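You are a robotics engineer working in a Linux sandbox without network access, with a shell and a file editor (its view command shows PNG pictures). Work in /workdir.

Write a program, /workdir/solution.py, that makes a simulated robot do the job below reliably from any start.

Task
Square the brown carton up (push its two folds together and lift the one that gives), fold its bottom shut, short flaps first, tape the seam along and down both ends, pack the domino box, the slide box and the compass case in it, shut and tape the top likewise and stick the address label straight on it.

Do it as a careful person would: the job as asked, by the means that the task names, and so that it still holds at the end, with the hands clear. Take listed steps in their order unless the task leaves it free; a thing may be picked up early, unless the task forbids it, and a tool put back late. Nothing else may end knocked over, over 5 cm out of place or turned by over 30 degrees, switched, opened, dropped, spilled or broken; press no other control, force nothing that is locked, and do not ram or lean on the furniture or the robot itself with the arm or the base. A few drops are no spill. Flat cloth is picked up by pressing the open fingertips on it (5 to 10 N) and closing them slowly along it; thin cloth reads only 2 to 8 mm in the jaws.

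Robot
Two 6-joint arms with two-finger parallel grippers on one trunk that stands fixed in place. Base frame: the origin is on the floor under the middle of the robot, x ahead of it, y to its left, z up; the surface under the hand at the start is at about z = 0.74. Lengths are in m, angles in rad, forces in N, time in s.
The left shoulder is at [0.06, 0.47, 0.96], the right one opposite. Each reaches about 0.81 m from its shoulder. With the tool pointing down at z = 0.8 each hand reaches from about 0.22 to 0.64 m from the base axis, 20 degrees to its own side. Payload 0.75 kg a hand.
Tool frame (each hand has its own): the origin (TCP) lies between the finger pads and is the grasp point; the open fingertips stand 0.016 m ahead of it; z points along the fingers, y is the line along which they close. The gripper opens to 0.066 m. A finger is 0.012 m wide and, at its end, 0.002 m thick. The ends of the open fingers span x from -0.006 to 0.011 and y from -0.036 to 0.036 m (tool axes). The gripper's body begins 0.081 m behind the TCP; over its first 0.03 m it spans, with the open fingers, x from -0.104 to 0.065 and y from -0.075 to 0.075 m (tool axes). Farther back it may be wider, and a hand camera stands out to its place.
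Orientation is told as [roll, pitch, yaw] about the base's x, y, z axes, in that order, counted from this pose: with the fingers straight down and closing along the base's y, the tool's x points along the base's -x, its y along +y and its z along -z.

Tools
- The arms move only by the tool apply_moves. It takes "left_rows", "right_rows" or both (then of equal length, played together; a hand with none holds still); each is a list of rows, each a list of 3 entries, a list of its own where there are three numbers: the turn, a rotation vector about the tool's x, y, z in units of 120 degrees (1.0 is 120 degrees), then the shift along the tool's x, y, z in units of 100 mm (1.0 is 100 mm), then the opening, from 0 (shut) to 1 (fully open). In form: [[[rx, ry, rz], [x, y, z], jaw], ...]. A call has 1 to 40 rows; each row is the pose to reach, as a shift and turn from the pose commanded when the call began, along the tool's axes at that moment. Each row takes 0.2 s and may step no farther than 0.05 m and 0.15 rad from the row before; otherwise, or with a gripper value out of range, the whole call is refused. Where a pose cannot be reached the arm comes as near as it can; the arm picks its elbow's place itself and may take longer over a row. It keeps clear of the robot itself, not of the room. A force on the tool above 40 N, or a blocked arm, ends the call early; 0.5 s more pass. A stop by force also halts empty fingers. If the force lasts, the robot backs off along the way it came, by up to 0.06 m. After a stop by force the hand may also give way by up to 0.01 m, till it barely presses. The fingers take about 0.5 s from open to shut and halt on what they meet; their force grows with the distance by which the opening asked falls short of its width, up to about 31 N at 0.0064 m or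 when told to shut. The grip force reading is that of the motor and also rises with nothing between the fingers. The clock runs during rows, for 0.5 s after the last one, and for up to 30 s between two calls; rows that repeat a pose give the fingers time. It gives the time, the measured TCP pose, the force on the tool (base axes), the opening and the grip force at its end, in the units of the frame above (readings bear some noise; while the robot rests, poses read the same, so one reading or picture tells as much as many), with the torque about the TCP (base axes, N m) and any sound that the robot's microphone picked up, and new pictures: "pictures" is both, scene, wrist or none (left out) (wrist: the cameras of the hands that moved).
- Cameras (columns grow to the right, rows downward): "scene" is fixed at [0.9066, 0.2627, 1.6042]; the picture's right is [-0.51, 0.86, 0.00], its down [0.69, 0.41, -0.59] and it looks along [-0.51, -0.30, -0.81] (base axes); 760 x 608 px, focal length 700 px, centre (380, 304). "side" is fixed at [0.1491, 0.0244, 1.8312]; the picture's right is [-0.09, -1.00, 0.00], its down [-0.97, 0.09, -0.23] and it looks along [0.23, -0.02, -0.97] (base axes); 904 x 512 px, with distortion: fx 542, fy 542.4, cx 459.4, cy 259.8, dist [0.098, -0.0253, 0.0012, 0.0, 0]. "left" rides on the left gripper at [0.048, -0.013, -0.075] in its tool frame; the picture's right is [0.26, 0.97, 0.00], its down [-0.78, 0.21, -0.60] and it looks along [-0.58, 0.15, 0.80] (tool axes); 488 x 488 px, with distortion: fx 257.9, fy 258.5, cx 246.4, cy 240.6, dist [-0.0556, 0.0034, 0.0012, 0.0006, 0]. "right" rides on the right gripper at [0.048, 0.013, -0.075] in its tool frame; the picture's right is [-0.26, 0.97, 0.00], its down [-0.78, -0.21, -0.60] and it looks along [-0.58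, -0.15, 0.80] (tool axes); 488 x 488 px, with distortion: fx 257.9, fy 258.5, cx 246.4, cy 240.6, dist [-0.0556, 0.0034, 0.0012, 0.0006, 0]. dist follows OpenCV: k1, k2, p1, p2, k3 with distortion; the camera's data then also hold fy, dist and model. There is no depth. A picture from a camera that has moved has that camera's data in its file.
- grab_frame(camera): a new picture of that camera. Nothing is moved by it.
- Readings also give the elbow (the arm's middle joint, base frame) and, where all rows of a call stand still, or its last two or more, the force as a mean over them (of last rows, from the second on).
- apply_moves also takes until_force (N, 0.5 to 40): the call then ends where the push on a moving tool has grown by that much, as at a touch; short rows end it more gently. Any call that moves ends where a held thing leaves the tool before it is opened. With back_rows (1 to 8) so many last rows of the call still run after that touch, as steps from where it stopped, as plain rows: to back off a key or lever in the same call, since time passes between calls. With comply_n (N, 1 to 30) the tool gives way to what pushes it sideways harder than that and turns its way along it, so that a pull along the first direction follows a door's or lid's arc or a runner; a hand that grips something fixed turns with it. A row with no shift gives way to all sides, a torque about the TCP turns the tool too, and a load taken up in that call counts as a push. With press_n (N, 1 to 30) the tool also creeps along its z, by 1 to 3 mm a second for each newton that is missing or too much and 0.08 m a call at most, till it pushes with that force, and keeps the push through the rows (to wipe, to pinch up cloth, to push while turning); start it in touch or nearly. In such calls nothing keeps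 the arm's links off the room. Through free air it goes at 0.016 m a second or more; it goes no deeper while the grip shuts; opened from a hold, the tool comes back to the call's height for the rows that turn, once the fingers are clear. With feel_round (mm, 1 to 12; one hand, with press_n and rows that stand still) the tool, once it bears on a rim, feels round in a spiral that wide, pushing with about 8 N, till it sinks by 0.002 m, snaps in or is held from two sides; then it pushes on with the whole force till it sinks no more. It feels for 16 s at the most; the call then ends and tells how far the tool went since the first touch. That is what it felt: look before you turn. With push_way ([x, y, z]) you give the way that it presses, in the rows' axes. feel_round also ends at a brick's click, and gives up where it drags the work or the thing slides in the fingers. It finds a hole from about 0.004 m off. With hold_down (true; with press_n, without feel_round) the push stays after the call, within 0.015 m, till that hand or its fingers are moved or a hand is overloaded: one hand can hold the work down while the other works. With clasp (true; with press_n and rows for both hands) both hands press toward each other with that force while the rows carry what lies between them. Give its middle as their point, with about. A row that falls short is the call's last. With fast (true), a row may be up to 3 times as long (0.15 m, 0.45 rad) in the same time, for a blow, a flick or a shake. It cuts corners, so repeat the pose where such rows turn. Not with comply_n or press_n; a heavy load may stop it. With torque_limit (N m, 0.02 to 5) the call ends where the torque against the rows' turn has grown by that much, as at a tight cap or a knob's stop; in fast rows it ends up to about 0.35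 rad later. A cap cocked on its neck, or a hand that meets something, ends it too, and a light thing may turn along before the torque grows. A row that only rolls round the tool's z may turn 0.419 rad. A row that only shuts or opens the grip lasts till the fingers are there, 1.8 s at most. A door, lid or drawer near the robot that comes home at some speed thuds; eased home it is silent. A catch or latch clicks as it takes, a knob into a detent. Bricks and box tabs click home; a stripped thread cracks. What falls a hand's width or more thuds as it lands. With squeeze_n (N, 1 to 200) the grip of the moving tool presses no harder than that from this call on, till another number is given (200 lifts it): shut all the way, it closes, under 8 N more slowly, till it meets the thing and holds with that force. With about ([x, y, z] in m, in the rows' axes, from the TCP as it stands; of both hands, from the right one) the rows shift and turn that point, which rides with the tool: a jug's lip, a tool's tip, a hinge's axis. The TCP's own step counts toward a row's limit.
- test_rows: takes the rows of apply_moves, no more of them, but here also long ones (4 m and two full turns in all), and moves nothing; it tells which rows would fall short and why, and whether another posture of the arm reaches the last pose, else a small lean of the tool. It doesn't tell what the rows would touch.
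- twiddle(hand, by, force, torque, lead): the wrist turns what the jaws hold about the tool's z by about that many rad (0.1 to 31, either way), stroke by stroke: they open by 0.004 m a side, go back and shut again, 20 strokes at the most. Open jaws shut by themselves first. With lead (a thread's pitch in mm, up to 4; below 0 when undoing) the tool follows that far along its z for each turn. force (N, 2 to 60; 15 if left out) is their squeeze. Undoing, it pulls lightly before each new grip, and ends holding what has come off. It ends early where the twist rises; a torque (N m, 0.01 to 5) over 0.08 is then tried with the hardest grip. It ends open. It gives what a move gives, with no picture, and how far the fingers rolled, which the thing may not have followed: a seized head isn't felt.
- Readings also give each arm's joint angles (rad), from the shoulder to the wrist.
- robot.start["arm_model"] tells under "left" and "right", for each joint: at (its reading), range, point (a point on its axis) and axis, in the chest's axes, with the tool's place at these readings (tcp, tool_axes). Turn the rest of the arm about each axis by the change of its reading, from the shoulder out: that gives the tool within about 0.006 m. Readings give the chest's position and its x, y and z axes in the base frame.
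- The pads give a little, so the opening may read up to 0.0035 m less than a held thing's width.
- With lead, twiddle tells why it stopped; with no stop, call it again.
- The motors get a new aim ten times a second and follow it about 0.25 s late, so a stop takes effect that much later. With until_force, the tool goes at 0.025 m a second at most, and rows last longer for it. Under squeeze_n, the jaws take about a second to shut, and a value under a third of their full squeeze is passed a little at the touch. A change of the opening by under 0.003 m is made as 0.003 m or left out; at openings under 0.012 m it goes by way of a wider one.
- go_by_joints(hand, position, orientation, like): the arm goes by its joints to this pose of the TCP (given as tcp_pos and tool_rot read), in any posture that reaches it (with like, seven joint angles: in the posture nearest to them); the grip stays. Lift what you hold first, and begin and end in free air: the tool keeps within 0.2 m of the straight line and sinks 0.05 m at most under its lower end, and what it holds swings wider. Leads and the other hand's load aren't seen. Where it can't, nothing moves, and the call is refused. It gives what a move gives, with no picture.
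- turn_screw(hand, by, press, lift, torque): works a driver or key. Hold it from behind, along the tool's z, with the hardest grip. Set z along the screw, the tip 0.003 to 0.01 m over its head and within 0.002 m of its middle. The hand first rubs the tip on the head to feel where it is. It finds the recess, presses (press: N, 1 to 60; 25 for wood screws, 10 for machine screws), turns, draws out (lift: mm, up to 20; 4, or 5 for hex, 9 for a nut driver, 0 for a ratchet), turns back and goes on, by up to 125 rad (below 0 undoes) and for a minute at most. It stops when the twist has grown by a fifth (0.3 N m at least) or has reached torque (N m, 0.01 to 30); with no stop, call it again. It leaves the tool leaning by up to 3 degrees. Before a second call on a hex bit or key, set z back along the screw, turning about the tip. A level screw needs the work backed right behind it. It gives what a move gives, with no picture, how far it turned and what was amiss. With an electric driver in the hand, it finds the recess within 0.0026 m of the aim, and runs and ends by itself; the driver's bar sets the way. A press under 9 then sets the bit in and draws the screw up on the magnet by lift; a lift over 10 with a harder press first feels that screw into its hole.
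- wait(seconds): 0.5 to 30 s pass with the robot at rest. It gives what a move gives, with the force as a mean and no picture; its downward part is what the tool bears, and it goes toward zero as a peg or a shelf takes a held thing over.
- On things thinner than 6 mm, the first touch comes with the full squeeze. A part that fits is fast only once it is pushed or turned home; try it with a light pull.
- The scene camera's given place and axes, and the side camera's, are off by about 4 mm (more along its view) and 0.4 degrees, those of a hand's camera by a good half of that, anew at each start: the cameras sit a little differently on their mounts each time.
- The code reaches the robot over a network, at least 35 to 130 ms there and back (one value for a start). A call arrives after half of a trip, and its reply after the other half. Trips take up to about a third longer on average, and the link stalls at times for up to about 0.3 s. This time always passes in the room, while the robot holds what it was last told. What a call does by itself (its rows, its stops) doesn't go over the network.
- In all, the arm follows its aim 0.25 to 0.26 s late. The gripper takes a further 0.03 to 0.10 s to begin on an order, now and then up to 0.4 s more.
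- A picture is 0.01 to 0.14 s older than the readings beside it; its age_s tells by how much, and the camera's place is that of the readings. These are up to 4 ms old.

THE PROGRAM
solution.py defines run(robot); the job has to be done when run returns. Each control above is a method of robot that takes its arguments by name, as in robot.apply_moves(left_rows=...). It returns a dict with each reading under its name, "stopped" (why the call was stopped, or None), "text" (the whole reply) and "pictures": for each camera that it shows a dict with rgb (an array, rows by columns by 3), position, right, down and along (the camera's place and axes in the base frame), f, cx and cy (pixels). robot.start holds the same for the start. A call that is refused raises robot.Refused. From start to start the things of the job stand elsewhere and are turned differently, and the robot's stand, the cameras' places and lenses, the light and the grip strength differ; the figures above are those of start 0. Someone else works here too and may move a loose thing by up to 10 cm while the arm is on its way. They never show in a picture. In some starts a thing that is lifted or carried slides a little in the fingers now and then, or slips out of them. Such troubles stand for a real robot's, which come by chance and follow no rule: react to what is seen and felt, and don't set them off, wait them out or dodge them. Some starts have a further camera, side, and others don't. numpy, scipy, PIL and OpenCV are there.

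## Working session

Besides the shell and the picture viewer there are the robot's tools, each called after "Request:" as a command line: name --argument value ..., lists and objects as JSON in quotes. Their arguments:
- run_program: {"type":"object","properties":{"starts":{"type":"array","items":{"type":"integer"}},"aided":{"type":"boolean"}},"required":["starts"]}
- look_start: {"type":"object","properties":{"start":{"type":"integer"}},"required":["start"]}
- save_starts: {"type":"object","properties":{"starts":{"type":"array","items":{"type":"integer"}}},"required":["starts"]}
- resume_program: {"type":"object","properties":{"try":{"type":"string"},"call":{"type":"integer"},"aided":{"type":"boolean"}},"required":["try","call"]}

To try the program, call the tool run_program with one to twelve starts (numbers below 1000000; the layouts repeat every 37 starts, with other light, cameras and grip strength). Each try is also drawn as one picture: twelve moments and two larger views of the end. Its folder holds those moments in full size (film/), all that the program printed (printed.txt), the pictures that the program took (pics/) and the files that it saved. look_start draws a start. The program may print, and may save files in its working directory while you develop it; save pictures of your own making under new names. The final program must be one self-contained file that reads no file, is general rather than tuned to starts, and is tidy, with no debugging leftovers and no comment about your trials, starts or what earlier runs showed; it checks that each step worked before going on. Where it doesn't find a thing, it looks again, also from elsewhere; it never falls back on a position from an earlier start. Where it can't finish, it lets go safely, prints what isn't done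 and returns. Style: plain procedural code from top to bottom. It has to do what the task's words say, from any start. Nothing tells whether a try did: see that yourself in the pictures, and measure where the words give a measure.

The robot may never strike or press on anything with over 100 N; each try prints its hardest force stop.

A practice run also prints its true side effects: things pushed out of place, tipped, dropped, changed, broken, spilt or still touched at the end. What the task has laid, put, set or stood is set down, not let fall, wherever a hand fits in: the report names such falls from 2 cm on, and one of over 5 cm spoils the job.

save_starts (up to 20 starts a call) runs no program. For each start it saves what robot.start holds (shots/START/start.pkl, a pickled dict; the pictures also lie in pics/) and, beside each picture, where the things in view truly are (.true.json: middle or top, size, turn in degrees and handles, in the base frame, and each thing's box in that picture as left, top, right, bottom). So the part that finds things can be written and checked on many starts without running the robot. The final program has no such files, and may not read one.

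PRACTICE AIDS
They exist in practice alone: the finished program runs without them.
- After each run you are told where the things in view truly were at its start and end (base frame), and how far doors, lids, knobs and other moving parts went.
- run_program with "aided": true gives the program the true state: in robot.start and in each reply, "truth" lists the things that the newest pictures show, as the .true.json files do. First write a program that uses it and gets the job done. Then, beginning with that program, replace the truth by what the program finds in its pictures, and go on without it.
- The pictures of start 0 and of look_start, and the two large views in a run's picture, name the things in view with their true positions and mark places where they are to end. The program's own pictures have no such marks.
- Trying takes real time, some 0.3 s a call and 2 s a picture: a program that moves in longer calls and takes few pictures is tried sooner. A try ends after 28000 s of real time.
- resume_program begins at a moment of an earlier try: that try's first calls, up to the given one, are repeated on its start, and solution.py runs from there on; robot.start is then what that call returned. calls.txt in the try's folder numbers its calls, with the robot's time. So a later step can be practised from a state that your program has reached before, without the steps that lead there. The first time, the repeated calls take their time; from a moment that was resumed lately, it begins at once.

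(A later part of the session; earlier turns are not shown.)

```bash
cd /workdir/dev; cat p8_tape.py
```

```text
# ------------------------------------------------ turning the carton about

CORNER = np.array([LENGTH / 2 + CARD, BREADTH / 2 + CARD])


def round_edge(point, out, up, lean, roll, back=0.0):
    """Open jaws astride an edge of the carton; the fingers lean from along the edge (0) to square on it (90 degrees)."""
    a = np.radians(lean)
    return tip(point + (back - 0.033 + 0.006 * abs(np.cos(a))) * out, frame(-out * np.sin(a) - up * np.cos(a), roll * np.cross(up, out)))


def turn_carton(place, yaw):
    """Take the carton by two opposite edges and slide it to a place, with its seam at this yaw."""
    goal = planar(*place, yaw - ALONG, deck()[2, 3])

    def way():
        return [between(deck(), goal, t) for t in np.linspace(0, 1, int(gap(deck(), goal)[1] / 0.2) + 3)]

    def prepare():
        paths = []
        for hand in HANDS:
            point, out, options = np.r_[-SIGN[hand] * CORNER[::-1], -0.022], -SIGN[hand] * unit(X + Y), []
            for lean, roll in [(lean, roll) for lean in (20, 30, 40) for roll in (1, -1)]:
                H, off_ = round_edge(point, out, Z, lean, roll), shifted(round_edge(point, out, Z, lean, roll, 0.025), 0.02 * Z)
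                if any(clearance(hand, q, S['things']['carton'], 1, first=14) > 0.006 for q in postures(hand, deck() @ H)):
                    options.append([deck() @ off_] + [T @ H for T in way()] + [goal @ off_])
            paths.append(enter(hand, options, obstacles(['carton']), 1))
        return paths

    for _ in range(3):
        distance, angle = gap(deck(), goal)
        if distance < 0.012 and angle < 0.06:
            return
        paths, start = meet_carton(prepare), deck()
        holds_ = [inv(start) @ path[1] for path in paths]
        move(*(path[1] for path in paths), step=0.008)
        for T in way():
            force = 6 * T[:3, :3] @ unit(np.r_[CORNER[::-1], 0])
            move(*(T @ H for H in holds_), forces={'left': -force, 'right': force}, step=0.012, angle=0.06, rows=4)
        push(left=np.zeros(3), right=np.zeros(3))
        move(*(goal @ inv(start) @ path[0] for path in paths), step=0.012)
        note_carton(goal @ inv(start) @ S['carton'])
        find_carton((1,) + (6,) * 8)
    raise Failed('the carton does not turn')


def turn_over():
    """Clasp the carton by two opposite edges and roll it about its diagonal onto its bottom."""
    slant = np.arctan2(CORNER[1], CORNER[0])
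    goal = planar(*SITE, slant, TABLE + 0.078 + CARD)

    def way():
        start = deck() @ pose([0, 0, -0.078], turn(-slant * Z))
        middle = planar(*(start[:2, 3] + SITE) / 2, 0, 0.98)
        rise, sink = ([(T, 0), (shifted(T, 0.03 * Z), 0), (between(shifted(T, (0.98 - T[2, 3]) * Z), middle, 0.4), 0.6)] for T in (start, goal))
        return [(T, 0, k) for T, k in rise] + [(middle, a, 1) for a in range(0, 181, 15)] + [(T, 180, k) for T, k in sink[::-1]]

    def clasp(hand, roll, T, rolled, share, back=0.0):
        out = rot(Y, rolled) @ turn((slant - np.pi / 4) * Z) @ (-SIGN[hand] * Y)
        lean = 50 + 40 * share
        return T @ round_edge(-SIGN[hand] * np.linalg.norm(CORNER) * Y, out, rot(Y, rolled) @ Z, lean if rolled < 90 else 180 - lean, roll, back)

    def prepare():
        return [enter(hand, [[clasp(hand, roll, *way()[0], 0.04)] + [clasp(hand, roll, *stage) for stage in way()]
                             + [clasp(hand, roll, *way()[-1], 0.04)] for roll in (1, -1)], obstacles(['carton']), 1) for hand in HANDS]

    glance()
    clear_zone(site_zone())
    paths, stages = meet_carton(prepare), way()
    move(*(path[1] for path in paths), step=0.008)
    for first, last in ((0, 0), (1, 1), (2, 2), (3, 3), (4, 15), (16, 16), (17, 17), (18, 18)):
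        force = 6 * stages[last][0][:3, 1]
        move(*(path[first + 1:last + 2] for path in paths), forces={'left': -force, 'right': force}, step=0.012, angle=0.08,
             rows=4 if first == last else 2)
    peek()  # DEV
    push(left=np.zeros(3), right=np.zeros(3))
    move(*(path[-1] for path in paths), step=0.012)
    note_carton(goal @ pose(R=rot(Y, 180)) @ inv(stages[0][0]) @ S['carton'])
    find_carton((1,) + (6,) * 8)


# ------------------------------------------------------------------ taping

ROLLER, RADIUS = np.array([0.141, -0.05, 0]), 0.0125
END = LENGTH / 2 + CARD + RADIUS - 0.001
# How the hand holds the gun: the TCP in the gun's frame, then the gun's swing, twist and roll between the fingers.
GUN_HUNG = np.array([-0.063, -0.017, -0.012, np.radians(47), 0, 0])
GUN_BALLS = np.array([[x, -0.017, 0, 0.018] for x in np.arange(-0.14, -0.03, 0.025)]
                     + [[*corner, 0.024] for corner in drum(0.036, 0.0085, 0.032, -0.008, 0.008).reshape(9, -1, 3)[:, :2].reshape(-1, 3)]
                     + [[x, y, z, 0.017] for x, y in ((0.10, -0.03), (0.125, -0.025), (0.137, -0.046)) for z in (-0.014, 0.014)]
                     + [[x, -0.038, -0.027, 0.012] for x in np.arange(-0.02, 0.1, 0.025)])


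def gun_grip(grasp):
    return pose(grasp[:3], turn(-grasp[4] * Z) @ turn(-grasp[3] * Y) @ turn(grasp[5] * X) @ GUN_GRASP[:3, :3])


def load_gun(grasp):
    G = inv(gun_grip(grasp))
    S['grasp'], S['point']['right'] = grasp, apply(G, ROLLER)
    S['load']['right'] = np.c_[apply(G, GUN_BALLS[:, :3]), GUN_BALLS[:, 3]]
    S['weight']['right'] = (apply(G, [0.02, 0, 0]), 3.4)


def unload(hand):
    for key in ('load', 'point', 'weight'):
        S[key].pop(hand, None)


def see_gun(twist):
    """Note how the gun lies between the fingers, given about how far it is twisted. Gives its twist in degrees."""
    check(width('right') > 0.012, 'the tape gun has slipped out of the hand')
    T, views, best = tool('right'), look(*fixed_cameras(), 'right'), (0, None)
    for change in ([0] * 6, [0.012, 0, 0.02, 0, 0, 0], [0, 0, 0, -0.15, 0, 0]):
        if best[0] < 0.45:
            start = np.r_[S['grasp'][:4], np.radians(twist), 0] + change
            grasp, spread, counts = refine(views, lambda x: (T @ inv(gun_grip(x)))[None], silhouette(KINDS['tape gun'][1]), start,
                                           [0.006, 0.002, 0.006, 0.06, 0.08, 0.02], [30, 20, 12, 8, 5, 3, 3])
            best = max(best, (counts[:, 0].sum() / (counts[:, 1].sum() + 20), grasp), key=lambda fit: fit[0])
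            report_gun(views, grasp, spread, counts)  # DEV
    load_gun(best[1] if best[0] > 0.3 else np.r_[S['grasp'][:4], np.radians(twist), 0])
    return np.degrees(S['grasp'][4])


def rolling(s, z, lean, twist, x=0.0):
    """Tool pose with the gun's roller at s along the seam and z over the deck; the gun leans the way that it goes.

    Twisted backward, the gun tips over a finger's edge and so loses some of its swing."""
    a = np.radians(lean)
    R = np.column_stack([[0, -np.sin(a), -np.cos(a)], [0, -np.cos(a), np.sin(a)], -X])
    swing_ = S['grasp'][3] + 0.9 * np.radians(min(twist + 1, 0))
    return deck() @ pose([x, s, z] - R @ ROLLER, R) @ gun_grip(np.r_[S['grasp'][:3], swing_, np.radians(twist), S['grasp'][5]])


def roller():
    """Where the roller is, in the deck's frame."""
    return apply(inv(deck()) @ tool('right'), S['point']['right'])


def plan_seam():
    stages = [(-0.15, 0.03, 12, 0), (-0.14, -0.042, 0, 0), (-0.105, 0, 0, 8), (-0.105, 0.02, 20, 3), (0, 0.005, 20, 3),
              (0.135, 0, 20, 3), (0.132, 0, 64, 0), (0.11, -0.05, 62, -7), (0.15, -0.05, 34, -6)]
    return rate('right', [rolling(*stage) for stage in stages], obstacles(['carton']), None)


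def take_gun():
    """Take the gun by its handle and let it swing down against the hand; again, where it doesn't hang as it should."""
    for _ in range(4):
        above, *arc = approach('right', 'tape gun', plan_gun, 0.8)
        move(right=arc[0], step=0.015)
        settle(right=arc[0])
        grip(right=0, rest=6)
        if holds('right', 0.022) and move(right=arc[1:], step=0.012) and holds('right', 0.022):
            S['rest'] = S['place'].pop('tape gun')
            del S['things']['tape gun']
            load_gun(GUN_HUNG)
            move(right=shifted(arc[-1], 0.04 * Z))
            see_gun(0)
            log('  seam', plan_seam()[0])  # DEV
            if np.all(np.abs(S['grasp'] - GUN_HUNG)[:4] < [0.015, 0.01, 0.01, 0.12]) and plan_seam()[1] is not None:
                return
            put_gun()
        else:
            grip(right=0.8)
            move(right=shifted(aimed('right'), 0.06 * Z))
    raise Failed('the tape gun can not be grasped')


def put_gun():
    """Set the gun down where it was, roller first, and let it swing flat."""
    gun = S['rest']
    mark, q, (above, *arc) = plan_gun(shifted(gun, gun[:3, :3] @ np.maximum((S['grasp'] - GUN_HUNG)[:3] * [1, 0, 1], [-1, 0, 0])))
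    check(q is not None, 'the tape gun can not be put back')
    travel('right', nearest('right', shifted(arc[-1], 0.03 * Z), q[-1]), None, 0.015)
    move(right=arc[:1:-1], step=0.012)
    unload('right')
    move(right=arc[1::-1], step=0.008)
    settle(right=arc[0])
    grip(right=0.8)
    move(right=above, step=0.02)
    find_thing('tape gun', look(*fixed_cameras(), 'right'), [(gun[:2, 3], 0.1)])


def roll_to(s, z, lean, twist, along=0.0, down=0.0, **options):
    """Move the roller to a place on its track, pressing along the seam and down with these forces."""
    options = {'step': 0.005, 'angle': 0.05, **options}
    check(move(right=rolling(s, z, lean, twist), forces={'right': along * deck()[:3, 1] - down * Z}, **options), 'the tape gun is stopped')
    gun_truth('%4.0f %4.0f %2.0f %4.1f F%.1f' % (1000 * s, 1000 * z, lean, twist, along + down))  # DEV


def hold_flaps():
    """Press both long flaps shut with the left hand's fingers, one on each side of the seam."""
    def prepare():
        paths = [[deck() @ tip([0, 0.01, z], rot(Z, -swing_) @ frame(rot(X, -lean) @ -Z, -X)) for z in (0.075, 0.03, 0.003)]
                 for lean, swing_ in ((55, 0), (52, 15))]
        return [enter('left', paths, obstacles(['carton']), 1, 0.008)]

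    (path,) = meet_carton(prepare)
    move(left=path[1:], step=0.008)
    push(left=-20 * Z)
    set_flaps(upper_flaps()[:2], [90, 90])
    see_carton((1,) + (1,) * 8)


def hold_beside():
    """Shift the left hand from the seam to the far flap, out of the gun's way."""
    move(left=shifted(aimed('left'), 0.025 * Z + 0.03 * deck()[:3, 1]), forces={'left': np.zeros(3)}, rows=4)
    path = enter('left', [[deck() @ tip([0.058, 0.03, z], frame(rot(Y, 52) @ -Z, Y)) for z in (0.028, 0.003)]], obstacles(['carton']), 0, 0.008)
    move(left=path[1], step=0.008)
    push(left=-20 * Z)


def lay_tape():
    """Lay one strip up the far end, along the seam and down the near end. Tells whether it was heard to run on unbroken.

    Pressing on an end twists the gun in the fingers by about a degree for each newton."""
    hold_flaps()
    q = plan_seam()[1]
    check(q is not None, 'the tape gun does not reach the seam')
    travel('right', q[0], None, 0.012)
    see_gun(0)
    mark('wall')  # DEV
    roll_to(-0.138, -0.044, 0, 0, step=0.012)
    settle(0.002, right=rolling(-0.138, -0.044, 0, 0))
    listen()
    for k, force in enumerate(np.arange(4.0, 9.5)):
        roll_to(-END, 0.002 * k - 0.044, 0, force, force, rows=3)
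        if 'rip' in listen():
            break
    roll_to(-END, -0.03, 0, force + 1, force + 1)
    roll_to(-END, -0.001, 0, force + 1, force + 1)
    sounds = [listen()]
    roll_to(-END - 0.002, 0, 0, 3, rows=5)
    roll_to(-END - 0.002, 0.012, 6, 2.5)
    roll_to(-0.12, 0.02, 14, 2.5)
    roll_to(-0.105, 0.02, 20, 2.5)
    roll_to(-0.104, RADIUS, 20, 2.5, down=8, rows=5)
    roll_to(-0.056, RADIUS, 20, 2.5, down=8)
    hold_beside()
    roll_to(0.105, RADIUS, 20, 3, down=8, step=0.006)
    roll_to(0.134, RADIUS, 20, 3, down=7, step=0.004)
    sounds.append(listen())
    roll_to(0.133, 0.004, 20, 0, rows=4)
    roll_to(0.133, 0.004, 64, -1, step=0.007)
    twist = see_gun(-1)
    mark('near')  # DEV
    roll_to(0.131, -0.004, 64, twist)
    settle(0.002, 2, right=rolling(0.131, -0.004, 64, twist))
    roll_to(END, -0.006, 63, (twist - force) / 2, -force / 2, rows=4)
    roll_to(END, -0.008, 62, -force, -force, rows=4)
    roll_to(END, -0.03, 61, -force, -force)  # DEV
    roll_to(END, -0.05, 60, -force, -force)
    sounds.append(listen())
    for lean in (46, 38, 33, 29):
        roll_to(END + 0.0002 * (60 - lean), -0.05, lean, -force, 1.5 - force, angle=0.04)
        cut = 'snap' in listen()
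        if cut:
            break
    roll_to(0.15, -0.05, 36, 1 - force)
    roll_to(0.14, 0.05, 45, 1 - force, step=0.008)
    move(left=shifted(aimed('left'), 0.05 * Z + 0.03 * deck()[:3, 0]), right=rolling(0.05, 0.09, 45, 1 - force), forces={'left': np.zeros(3)}, rows=4)
    see_gun(2 - force)
    log('  SOUNDS', sounds, cut)  # DEV
    return cut and all('rip' in sound and 'snap' not in sound for sound in sounds)


def turn_for_taping():
    glance()
    clear_zone(site_zone())
    turn_carton(SITE, TURNED)


def tape_seam():
    take_gun()
    lay_tape()
    put_gun()
    find_carton((1,) + (3,) * 8)
    keep('tape', pack_views(look(*fixed_cameras(), *HANDS)))  # DEV
    check(np.all(S['shape'][upper_flaps()[:2] - 3] > np.radians(80)), 'the tape does not hold the flaps')
```

```bash
cd /workdir/dev; cat p2_see.py p2t_things.py
```

```text
# ----------------------------------------------------------------- cameras

FIXED_PRIOR = np.r_[[0.005] * 3, np.radians([0.4] * 3)]
TABLE_COLOUR, CARD_COLOUR = np.array([119, 100, 84]), np.array([188, 150, 104])


def view(name, picture):
    """A picture with what is needed to place its camera."""
    axes = np.column_stack([picture['right'], picture['down'], picture['along']])
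    u, _, vt = np.linalg.svd(axes)
    v = {'name': name, 'rgb': np.asarray(picture['rgb'], np.float32) * S['gain'].get(name, 1), 'told': pose(picture['position'], u @ vt),
         'f': np.array([picture['f'], picture.get('fy', picture['f'])]),
         'c': np.array([picture['cx'], picture['cy']]), 'dist': np.array(picture.get('dist', np.zeros(5)), float),
         'q': {hand: joints(hand) for hand in HANDS}, 'width': {hand: width(hand) for hand in HANDS}}
    if name in HANDS:
        v['told'] = inv(read_pose(name, LINK['last'])) @ v['told']
    v['T'] = camera_pose(v, S['cal'][name])
    return v


def camera_pose(v, cal):
    if v['name'] in HANDS:
        return fk(v['name'], v['q'][v['name']], cal) @ v['told'] @ small(cal[12:])
    return v['told'] @ small(cal)


def look(*names):
    return [view(name, call('grab_frame', camera=name)['pictures'][name]) for name in names]


def fixed_cameras():
    return [name for name in ('side', 'scene') if name in S['cal']]


def project(v, points, T=None):
    T = v['T'] if T is None else T
    p = (np.asarray(points, float) - T[:3, 3]) @ T[:3, :3]
    z = np.maximum(p[..., 2], 1e-4)
    x, y = p[..., 0] / z, p[..., 1] / z
    k1, k2, p1, p2, k3 = v['dist']
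    r = np.minimum(x * x + y * y, 3.0)
    g = 1 + r * (k1 + r * (k2 + r * k3))
    return np.stack([x * g + 2 * p1 * x * y + p2 * (r + 2 * x * x),
                     y * g + p1 * (r + 2 * y * y) + 2 * p2 * x * y], -1) * v['f'] + v['c']


def inside(v, pixels, border=0):
    rows, cols = v['rgb'].shape[:2]
    return np.all((pixels >= border) & (pixels <= [cols - 1 - border, rows - 1 - border]), -1)


def rays(v, pixels):
    K = np.array([[v['f'][0], 0, v['c'][0]], [0, v['f'][1], v['c'][1]], [0, 0, 1]])
    xy = cv2.undistortPoints(np.asarray(pixels, float).reshape(-1, 1, 2), K, v['dist'])[:, 0]
    return np.c_[xy, np.ones(len(xy))] @ v['T'][:3, :3].T


def on_level(v, pixels, z):
    d = rays(v, pixels)
    return v['T'][:3, 3] + d * ((z - v['T'][2, 3]) / d[:, 2:])


def sample(image, pixels):
    """Image values at fractional pixels."""
    flat = pixels.reshape(-1, 2)[:, ::-1].T
    if image.ndim == 2:
        return map_coordinates(image, flat, order=1, mode='nearest').reshape(pixels.shape[:-1])
    return np.stack([sample(image[..., k], pixels) for k in range(image.shape[2])], -1)


def hsv(rgb):
    rgb = np.asarray(rgb, np.float32)
    out = cv2.cvtColor(rgb.reshape(-1, 1, 3) / 255, cv2.COLOR_RGB2HSV).reshape(rgb.shape) if rgb.size else rgb
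    return out[..., 0], out[..., 1], out[..., 2]


def balance(views, points, colour, rank=50):
    """Set a camera's colour balance so that these points, at that rank of yellowness, have the given colour."""
    seen = []
    for v in views:
        pixels = project(v, points)
        seen.append(sample(v['rgb'], pixels[inside(v, pixels, 2) & ~behind_arms(v, points, 0.015)]))
    seen = np.vstack(seen) + 1
    seen = seen[(seen[:, 0] > 1.03 * seen[:, 1]) & (seen[:, 1] > seen[:, 2])]
    if len(seen) < 20:
        return
    seen = seen[np.argsort(seen[:, 1] / seen[:, 2])][len(seen) * (rank - 20) // 100:len(seen) * (rank + 20) // 100]
    gain = (colour / (np.median(seen / seen[:, 1:2], 0) * np.median(seen[:, 1]))).astype(np.float32)
    S['gain'][views[0]['name']] = S['gain'].get(views[0]['name'], 1) * gain
    for v in views:
        v['rgb'] = v['rgb'] * gain
        v.pop('soft', None)


def is_card(rgb):
    r, g, b = np.moveaxis(np.log(rgb + 1), -1, 0)
    return (r - g > 0.11) & (r - g < 0.36) & (g - b > 0.26) & (g - b < 0.62) & (g > 3.8)


def is_robot(rgb):
    _, s, v = hsv(rgb)
    return (v < 0.17) | ((s < 0.14) & (v < 0.5))


def arm_balls(hand, q, opening):
    """An arm and its hand as balls: centres and radii. The fingers' balls come first."""
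    F = chain(hand, q)
    parts = [[x, side * (opening / 2 + y), z, r] for side in (-1, 1) for x, y, z, r in (
        (0.002, 0.002, 0.011, 0.006), (0.002, 0.005, 0, 0.010), (0.002, 0.008, -0.014, 0.014),
        (0.002, 0.012, -0.031, 0.019), (-0.012, 0.016, -0.052, 0.017), (0.014, 0.016, -0.052, 0.017),
        (0, 0.016, -0.07, 0.02))]
    parts += [[x, y, -0.089, 0.018] for x in (-0.017, 0.017) for y in (-0.062, -0.035, 0, 0.035, 0.062)]
    parts += [[0.054, 0.013 * SIGN[hand], -0.081, 0.013], [-0.084, 0, -0.117, 0.029], [-0.045, 0, -0.12, 0.018],
              [0, 0, -0.12, 0.032], [0, 0, -0.155, 0.036], [0, 0, -0.195, 0.04]]
    parts = np.array(parts)
    fore = apply(F[2], [[0, 0, z] for z in np.arange(0, 0.28, 0.034)])
    upper = apply(F[1], [[0, 0, z] for z in np.arange(0, 0.31, 0.05)])
    return np.vstack([apply(F[5], parts[:, :3]), fore, upper]), np.r_[parts[:, 3], [0.038] * 9, [0.045] * 7]


def behind_arms(v, points, slack=0.004):
    """Which points the arms hide from a camera."""
    eye = v['T'][:3, 3]
    d = points - eye
    far = np.linalg.norm(d, axis=1)
    hidden = np.zeros(len(points), bool)
    for hand in HANDS:
        centres, radii = arm_balls(hand, v['q'][hand], v['width'][hand])
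        if hand == v['name']:
            centres, radii = centres[:14], radii[:14] - slack
        along = (d / far[:, None]) @ (centres - eye).T
        off = np.sum((centres - eye) ** 2, 1) - along ** 2
        hidden |= np.any((along > 0) & (along < far[:, None]) & (off < (radii + slack) ** 2), 1)
    return hidden


def hits(eye, points, poses, halves):
    """For the ray to each point and each block: at what share of the way it enters (inf if never)."""
    R = poses[:, :3, :3]
    o = np.einsum('bi,bij->bj', eye - poses[:, :3, 3], R)
    d = np.einsum('ni,bij->nbj', points - eye, R) + 1e-12
    a, b = (-halves - o) / d, (halves - o) / d
    enter, leave = np.minimum(a, b).max(2), np.maximum(a, b).min(2)
    return np.where((enter < leave) & (enter > 0), enter, np.inf)


def block_corners(poses, halves):
    signs = np.array([[i, j, k] for i in (-1, 1) for j in (-1, 1) for k in (-1, 1)])
    return np.array([apply(T, signs * half) for T, half in zip(poses, halves)])


def level_map(v, image, centre, reach, z, cell):
    """An image resampled on a level plane; zero where the camera doesn't see it."""
    ticks = np.arange(-round(reach / cell), round(reach / cell) + 1) * cell
    points = np.stack(np.broadcast_arrays(centre[0] + ticks[None], centre[1] + ticks[:, None], z), -1)
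    pixels = project(v, points).astype(np.float32)
    return cv2.remap(image.astype(np.float32), pixels[..., 0], pixels[..., 1], cv2.INTER_LINEAR)


def colour_votes(v, colour):
    """Per pixel: 1 for the colour, -1 for another, 0 where the robot is."""
    rgb = cv2.GaussianBlur(v['rgb'], (0, 0), 1.0)
    votes = np.where(colour(rgb), 1.0, -1.0)
    arms = np.zeros(votes.shape, np.uint8)
    for hand in HANDS:
        centres, radii = arm_balls(hand, v['q'][hand], v['width'][hand])
        depths = (centres - v['T'][:3, 3]) @ v['T'][:3, 2]
        for pixel, radius, depth in zip(project(v, centres), radii, depths):
            if depth > 0.02 and np.abs(pixel).max() < 3000:
                cv2.circle(arms, tuple(pixel.astype(int).tolist()), int((radius + 0.012) / depth * v['f'][0]), 1, -1)
    _, s, value = hsv(rgb)
    votes[(arms > 0) & ((s < 0.22) | (value < 0.3)) & ((votes < 0) | is_robot(rgb))] = 0
    return votes


def search(layers, centre, reach, yaws, cell=0.004):
    """Best place on the table for a shape: x, y, yaw, match. A layer is a view, its votes and solids about the shape's foot."""
    half = int(1.5 * max(np.abs(solid).max() for *_, solids in layers for solid in solids) / cell) + 10
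    levels = [TABLE + np.mean([solid[:, 2].mean() for solid in solids]) for *_, solids in layers]
    maps = [level_map(v, votes, centre, reach + half * cell, z, cell) for (v, votes, _), z in zip(layers, levels)]
    best = (0, 0, 0, -np.inf)
    for yaw in yaws:
        score = 0
        for (v, _, solids), z, seen in zip(layers, levels, maps):
            eye, mask = v['T'][:3, 3], np.zeros((2 * half + 1,) * 2, np.uint8)
            for solid in solids:
                d = apply(planar(*centre[:2], yaw), solid) - eye
                flat = (eye + d * (z - eye[2]) / np.minimum(d[:, 2:], -0.01))[:, :2] - centre[:2]
                hull = cv2.convexHull(np.round((flat / cell + half) * 8).astype(np.int32))
                cv2.fillConvexPoly(mask, hull, 1, shift=3)
            halo = cv2.dilate(mask, np.ones((9, 9), np.uint8)) - mask
            template = mask / max(1, mask.sum()) - 0.6 * halo / max(1, halo.sum())
            score = score + cv2.matchTemplate(seen, template.astype(np.float32), cv2.TM_CCORR) / (1.6 * len(layers))
        row, col = np.unravel_index(np.argmax(score), score.shape)
        if score[row, col] > best[3]:
            middle = (len(score) - 1) / 2
            best = (centre[0] + (col - middle) * cell, centre[1] + (row - middle) * cell, yaw, score[row, col])
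    return best


def find_edges(v, points, outward, along, colour, window):
    """Near each projected edge point, the step out of the colour: pixel, normal, found, could be seen."""
    if 'soft' not in v:
        v['soft'] = cv2.GaussianBlur(v['rgb'].astype(np.float32), (0, 0), 0.8)
    pixels = project(v, points)
    t = project(v, points + 1e-3 * along) - pixels
    n = t[:, ::-1] * [1, -1] / (np.linalg.norm(t, axis=1)[:, None] + 1e-9)
    n *= np.where(np.sum(n * (project(v, points + 1e-3 * outward) - pixels), 1) < 0, -1, 1)[:, None]
    offsets = np.arange(-2 * window - 6, 2 * window + 7) / 2
    line = pixels[:, None] + offsets[:, None] * n[:, None]
    profile = sample(v['soft'], line)
    own, robot, shown = colour(profile), is_robot(profile), inside(v, line, 1)
    a, b = profile[:, 4:-8], profile[:, 8:-4]
    step = np.linalg.norm(a - b, axis=2) / (np.linalg.norm(a + b, axis=2) / 2 + 60)
    valid = own[:, :-12] & shown[:, :-12] & shown[:, 12:] & ~(robot[:, 12:] & (window > 5))
    score = step * valid * np.where(own[:, 12:], 0.7 if colour is is_card else 0.15, 1) * np.exp(-0.5 * (offsets[6:-6] / window) ** 2)
    k = np.clip(score.argmax(1), 1, score.shape[1] - 2)
    low, top, high = (step[np.arange(len(k)), k + i] for i in (-1, 0, 1))
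    found = (score[np.arange(len(k)), k] > 0.035) & (top >= 0.97 * low) & (top >= 0.97 * high)
    fine = np.clip((high - low) / (2 * np.maximum(2 * top - low - high, 1e-6)), -1, 1)
    middle = len(offsets) // 2
    return pixels + (offsets[6:-6][k] + fine / 2)[:, None] * n, n, found, shown[:, middle] & ~robot[:, middle - 6]


def refine(views, model, outline, x, sigma, windows, cameras=None):
    """Fit the numbers x of a model to edges. Gives x, its spread and each view's share of edges found.

    model(x) gives the poses of its bodies, outline(poses, view, window) the edge points to look for.
    """
    x, start, free = np.array(x, float), np.array(x, float), np.flatnonzero(sigma)
    sigma = np.asarray(sigma, float)[free]
    cameras = cameras or (lambda _: [v['T'] for v in views])
    for window in windows:
        poses, matches = model(x), []
        for v, T in zip(views, cameras(x)):
            v['T'] = T
            body, local, outward, along, colour = outline(poses, v, window)
            points, outward, along = (np.einsum('nij,nj->ni', poses[body, :3, :3], a) for a in (local, outward, along))
            pixels, n, found, shown = find_edges(v, points + poses[body, :3, 3], outward, along, colour, window)
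            matches.append((body[found], np.c_[local, np.ones(len(local))][found], pixels[found], n[found], shown.sum()))

        def misses(x):
            poses = model(x)
            return [np.sum((project(v, np.einsum('nij,nj->ni', poses[body, :3], local), T) - pixels) * n, 1)
                    for v, T, (body, local, pixels, n, _) in zip(views, cameras(x), matches)]

        r = np.concatenate(misses(x))
        J = np.column_stack([(np.concatenate(misses(x + 1e-5 * np.eye(len(x))[j])) - r) / 1e-5 for j in free]) * sigma
        now, change = (x - start)[free] / sigma, np.zeros(len(free))
        for scale in np.geomspace(window, max(0.7, window / 6), 8):
            w = 0.5 / (1 + ((r + J @ change) / scale) ** 2) ** 2 / max(1.0, scale)
            H = J.T @ (w[:, None] * J) + np.eye(len(free))
            change = -np.linalg.solve(H, J.T @ (w * r) + now)
        x[free] += change * sigma
    spread = np.zeros(len(x))
    spread[free] = np.sqrt(np.diag(np.linalg.inv(H))) * sigma
    counts = np.array([[np.sum(np.abs(r) < 1.5), match[4]] for r, match in zip(misses(x), matches)])
    for v, T in zip(views, cameras(x)):
        v['T'] = T
    return x, spread, counts


def face_edges(poses, halves, v, faces, spacing):
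    """Points along the rims of faces (block, axis, side) that the camera sees, and whether a block lies beyond."""
    body, local, outward, along = [], [], [], []
    for b, axis, side in faces:
        for k in range(3):
            if k != axis:
                m = 3 - k - axis
                count = max(2, int(2 * halves[b, m] / spacing))
                for s in (-1, 1):
                    p = np.zeros((count, 3))
                    p[:, axis], p[:, k] = side * halves[b, axis], s * halves[b, k]
                    p[:, m] = np.linspace(-1, 1, count) * (halves[b, m] - 0.005)
                    body += [b] * count
                    local.append(p)
                    outward += [s * np.eye(3)[k]] * count
                    along += [np.eye(3)[m]] * count
    body, local, outward, along = np.array(body), np.vstack(local), np.array(outward), np.array(along)
    eye = v['T'][:3, 3]
    points, inner, outer = (np.einsum('nij,nj->ni', poses[body, :3, :3], local + d * outward) + poses[body, :3, 3]
                            for d in (0, -0.003, 0.007))
    keep = inside(v, project(v, points), 2) & ((points - eye) @ v['T'][:3, 2] > 0.02) & ~behind_arms(v, points)
    keep &= (hits(eye, inner, poses, halves).min(1) > 0.995) & (hits(eye, points, poses, halves * 0.98).min(1) > 0.98)
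    beyond = hits(eye, outer, poses, halves)
    return body[keep], local[keep], outward[keep], along[keep], beyond[keep]


# -------------------------------------------------------------- the carton

LENGTH, BREADTH, HEIGHT, CARD, FLAP = 0.2205, 0.150, 0.096, 0.0035, 0.0755
# The carton's x runs along its long walls, its z toward its bottom. The walls are front (-y), right,
# back and left. Its shape is the angle of its corners, then the inward angles of the four bottom
# flaps and the four top flaps.
FLAT = np.r_[np.radians(2), np.zeros(8)]
ON_FRONT = np.column_stack([X, Z, -Y])
PLATES = np.array([[LENGTH / 2, HEIGHT / 2, CARD / 2], [BREADTH / 2, HEIGHT / 2 - CARD, CARD / 2]] * 2
                  + [[LENGTH / 2 - 0.003, FLAP / 2, CARD / 2], [BREADTH / 2 - 0.003, FLAP / 2, CARD / 2]] * 4)


def plates(T, shape):
    """Poses of the four walls and eight flaps; each has its z outward and its y toward the bottom."""
    slant = np.array([np.cos(shape[0]), np.sin(shape[0]), 0])
    runs = [X, slant, -X, -slant]
    middles = [-slant * BREADTH / 2, X * LENGTH / 2, slant * BREADTH / 2, -X * LENGTH / 2]
    out = []
    for run, middle in zip(runs, middles):
        normal = np.array([run[1], -run[0], 0])
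        out.append(T @ pose(middle + normal * CARD / 2, np.column_stack([run, Z, normal])))
    for k, angle in enumerate(shape[1:]):
        end = 1 if k < 4 else -1
        hinge = pose([0, end * PLATES[k % 4, 1], 0], turn([-end * angle, 0, 0]))
        out.append(out[k % 4] @ hinge @ pose([0, end * FLAP / 2, 0]))
    return np.array(out)


def carton_outline(poses, v, window):
    """Edges of the carton to look for: at first only its outline, later also the clear edges within."""
    eye = v['T'][:3, 3]
    facing = np.einsum('bi,bi->b', eye - poses[:, :3, 3], poses[:, :3, 2])
    facing /= np.linalg.norm(eye - poses[:, :3, 3], axis=1)
    faces = [(b, 2, np.sign(f)) for b, f in enumerate(facing) if abs(f) > 0.12]
    body, local, outward, along, beyond = face_edges(poses, PLATES, v, faces, 0.012)
    keep = np.isinf(beyond.min(1))
    if window <= 5:
        other = poses[beyond.argmin(1), :3, 2]
        hinged = np.where(body < 4, outward[:, 0] == 0, outward[:, 1] * np.where(body < 8, 1, -1) < 0)
        creased = np.abs(np.sum(other * poses[body, :3, 2], 1)) < 0.8
        keep |= creased | ((body >= 4) & ~hinged)
    return body[keep], local[keep], outward[keep], along[keep], is_card


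def lying(x, y, yaw, corner):
    """The carton's pose when it lies on its front wall, with its middle over x, y."""
    return planar(x, y, yaw, TABLE + CARD + BREADTH / 2 * np.sin(corner)) @ pose(R=ON_FRONT)


def find_flat_carton(views):
    """x, y and yaw of the flat carton, with its short top panel toward the robot's left."""
    solids = block_corners(plates(lying(0, 0, 0, FLAT[0]), FLAT), PLATES) - TABLE * Z
    for v in views:
        balance([v], lattice((0.25, 0.65), (-0.5, 0.45), TABLE, 40), TABLE_COLOUR, 30)
    layers = [(v, colour_votes(v, is_card), solids) for v in views]
    x, y, yaw, _ = search(layers, np.array([0.42, 0.0]), 0.26, np.radians(np.arange(-170, -10, 5)), 0.006)
    return search(layers, np.array([x, y]), 0.02, yaw + np.radians(np.arange(-4, 5)))


def calibrate(groups, places, windows):
    """Fit arms and cameras to groups of pictures, each of the flat carton at one place."""
    names = list(S['cal'])
    priors = [ARM_PRIOR if name in HANDS else FIXED_PRIOR for name in names]
    cuts = np.cumsum([len(prior) for prior in priors])
    views = [v for group in groups for v in group]
    for k, group in enumerate(groups):
        for v in group:
            v['group'] = k

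    def model(x):
        return np.vstack([plates(lying(*place, FLAT[0]), FLAT) for place in x[cuts[-1]:].reshape(-1, 3)])

    def outline(poses, v, window):
        body, *rest = carton_outline(poses[12 * v['group']:12 * v['group'] + 12], v, window)
        return body + 12 * v['group'], *rest

    def cameras(x):
        cal = dict(zip(names, np.split(x, cuts)))
        return [camera_pose(v, cal[v['name']]) for v in views]

    start = np.r_[np.zeros(cuts[-1]), np.ravel(places)]
    x, spread, counts = refine(views, model, outline, start, np.r_[np.concatenate(priors), [0.02, 0.02, 0.05] * len(groups)],
                               windows, cameras)
    S['cal'] = dict(zip(names, np.split(x, cuts)))
    return x[cuts[-1]:].reshape(-1, 3), spread, counts



# -------------------------------------------------------- the other things

def tinted(low, high, least):
    """Test for a range of hues (degrees) with some saturation."""
    def colour(rgb):
        h, s, v = hsv(rgb)
        return ((h - low) % 360 < high - low) & (s > least) & (v > 0.12)
    return colour


def is_white(rgb):
    _, s, v = hsv(rgb)
    return (s < 0.17) & (v > 0.6)


def is_slate(rgb):
    return (rgb[..., 2] > 0.93 * rgb[..., 0]) & (rgb[..., 2] > 0.9 * rgb[..., 1]) & (hsv(rgb)[2] < 0.55)


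def is_table(rgb):
    r, g, b = np.moveaxis(np.log(rgb + 1), -1, 0)
    return (r - g > 0.09) & (r - g < 0.3) & (g - b > 0.07) & (g - b < 0.3)


def cuboid(middle, half, rounding=0.0):
    """Corners of a block whose edges may be rounded."""
    ways = np.array([unit(np.array(w) + 1e-9) for w in np.ndindex(3, 3, 3) if max(w) == 2]) if rounding else np.zeros((1, 3))
    signs = np.array(list(np.ndindex(2, 2, 2))) * 2 - 1
    return (middle + signs[:, None] * (np.subtract(half, rounding) + rounding * ways)).reshape(-1, 3)


def drum(x, y, radius, low, high):
    return np.array([[x + radius * np.cos(a), y + radius * np.sin(a), z] for a in np.radians(np.arange(0, 360, 10)) for z in (low, high)])


def printed(colour):
    return lambda rgb: colour(rgb) | is_white(rgb)


BOXES = {'domino box': (np.array([0.0625, 0.026, 0.018]), tinted(85, 165, 0.35)),
         'slide box': (np.array([0.05, 0.0275, 0.018]), tinted(41, 70, 0.45)),
         'compass case': (np.array([0.035, 0.028, 0.015]), tinted(335, 374, 0.3))}
is_blue, is_tape = tinted(195, 240, 0.3), tinted(18, 44, 0.58)
LABEL = np.array([0.031, 0.0475, 0.0001])

# Each thing: the height of its origin over the table, its coloured solids, and the blocks to keep off.
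# The gun's x runs from its handle to its roller, the label's y into its feeder.
KINDS = {name: (half[2], [(cuboid(0, half), colour)], [(np.eye(4), half)]) for name, (half, colour) in BOXES.items()}
KINDS['tape gun'] = (0.029, [(drum(0.036, 0.0085, 0.054, -0.024, 0.024), is_tape), (drum(0.036, 0.0085, 0.036, 0, 0.025), is_blue),
                             (cuboid([-0.093, -0.017, 0], [0.06, 0.011, 0.016], 0.006), is_blue)],
                     [(pose([0.036, 0.0085, 0], rot(Z, a)), np.array([0.054, 0.0224, 0.029])) for a in (0, 45, 90, 135)]
                     + [(pose([-0.085, -0.017, -0.006]), np.array([0.07, 0.012, 0.023])),
                        (pose([0.115, -0.035, 0]), np.array([0.04, 0.028, 0.029]))])
KINDS['label'] = (0.075, [(cuboid(0, LABEL), is_white), (cuboid([0, 0.037, -0.0375], [0.06, 0.055, 0.0365]), is_slate)],
                  [(pose([0, 0.035, -0.0375]), np.array([0.06, 0.059, 0.0375])), (np.eye(4), LABEL)])


def enters(eye, points, hull):
    """Whether the rays to the points go through a convex solid on their way."""
    start, slope = hull.equations[:, :3] @ eye + hull.equations[:, 3], (points - eye) @ hull.equations[:, :3].T
    share = -start / np.where(np.abs(slope) < 1e-12, 1e-12, slope)
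    return np.where(slope < 0, share, 0).max(1) < np.where(slope >= 0, share, 0.985).min(1).clip(max=0.985)


def silhouette(parts):
    """The outline function of a body that is made of convex solids. Those without a colour come last and only hide the others."""
    hulls, tests = [ConvexHull(corners) for corners, _ in parts], [test for _, test in parts if test]

    def outline(poses, v, window):
        eye, found = apply(inv(poses[0]), v['T'][:3, 3]), []
        for k, hull in enumerate(hulls[:len(tests)]):
            facing = hull.equations[:, :3] @ eye + hull.equations[:, 3] > 0
            for face, side in zip(*np.nonzero(facing[:, None] & ~facing[hull.neighbors])):
                a, b = hull.points[np.delete(hull.simplices[face], side)]
                count = int(np.linalg.norm(b - a) / max(0.002, 3 * np.linalg.norm(a - eye) / v['f'][0]) + 0.6)
                out = unit(np.cross(b - a, a - eye))
                out *= np.sign(out @ (a - hull.points.mean(0)))
                found += [np.r_[k, a + (i + 0.5) / count * (b - a), out, unit(b - a)] for i in range(count)]
        kind, local, outward, along = np.split(np.reshape(found, (-1, 10)), [1, 4, 7], 1)
        points = apply(poses[0], local)
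        keep = inside(v, project(v, points), 2) & ((points - v['T'][:3, 3]) @ v['T'][:3, 2] > 0.01) & ~behind_arms(v, points)
        for k, hull in enumerate(hulls):
            keep &= (kind[:, 0] == k) | ~enters(eye, local, hull)
        if 'carton' in S['things']:
            keep &= hits(v['T'][:3, 3], points, *S['things']['carton']).min(1) > 1

        def colour(rgb):
            return np.choose(kind[keep].astype(int), [test(rgb) for test in tests])

        return np.zeros(keep.sum(), int), local[keep], outward[keep], along[keep], colour

    return outline


def note_thing(name, T):
    S['place'][name] = T
    S['things'][name] = ([T @ P for P, _ in KINDS[name][2]], [half for _, half in KINDS[name][2]])


def fit_thing(name, views, centre, reach):
    """Look for a thing within reach of a place on the table; gives its pose, or None."""
    height, parts, _ = KINDS[name]
    layers = [(v, colour_votes(v, colour), [corners + height * Z for corners, own in parts if own is colour])
              for v in views for colour in dict.fromkeys(colour for _, colour in parts)]
    yaws = np.radians(np.arange(0, 180 if name in BOXES else 360, 12))
    x, y, yaw, _ = search(layers, centre, reach, yaws, 0.006)
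    x, y, yaw, _ = search(layers, np.array([x, y]), 0.015, yaw + np.radians(np.arange(-12, 13, 3)), 0.003)
    return sharpen(name, views, planar(x, y, yaw, TABLE + height))


def sharpen(name, views, T, rise=0.0):
    """Fit a thing to its edges, at a height that may be off by about `rise`; gives its pose, or None if they aren't there."""
    parts = KINDS[name][1]
    place, spread, counts = refine(views, lambda x: planar(*x)[None], silhouette(parts[:1] if name == 'label' else parts),
                                   [*T[:2, 3], yaw_of(T), T[2, 3]], [0.003 if rise else 0.01] * 2 + [0.15, rise], [10, 5, 4, 3])
    report_thing(name, views, place, spread, counts)  # DEV
    if spread[:2].max() < 0.002 and is_seen(counts):
        return planar(*place)


def is_seen(counts):
    """Whether some camera has found enough of the edges that it should see."""
    found, shown = counts.T
    return np.any((found > 20) & (found > 0.45 * shown))
```

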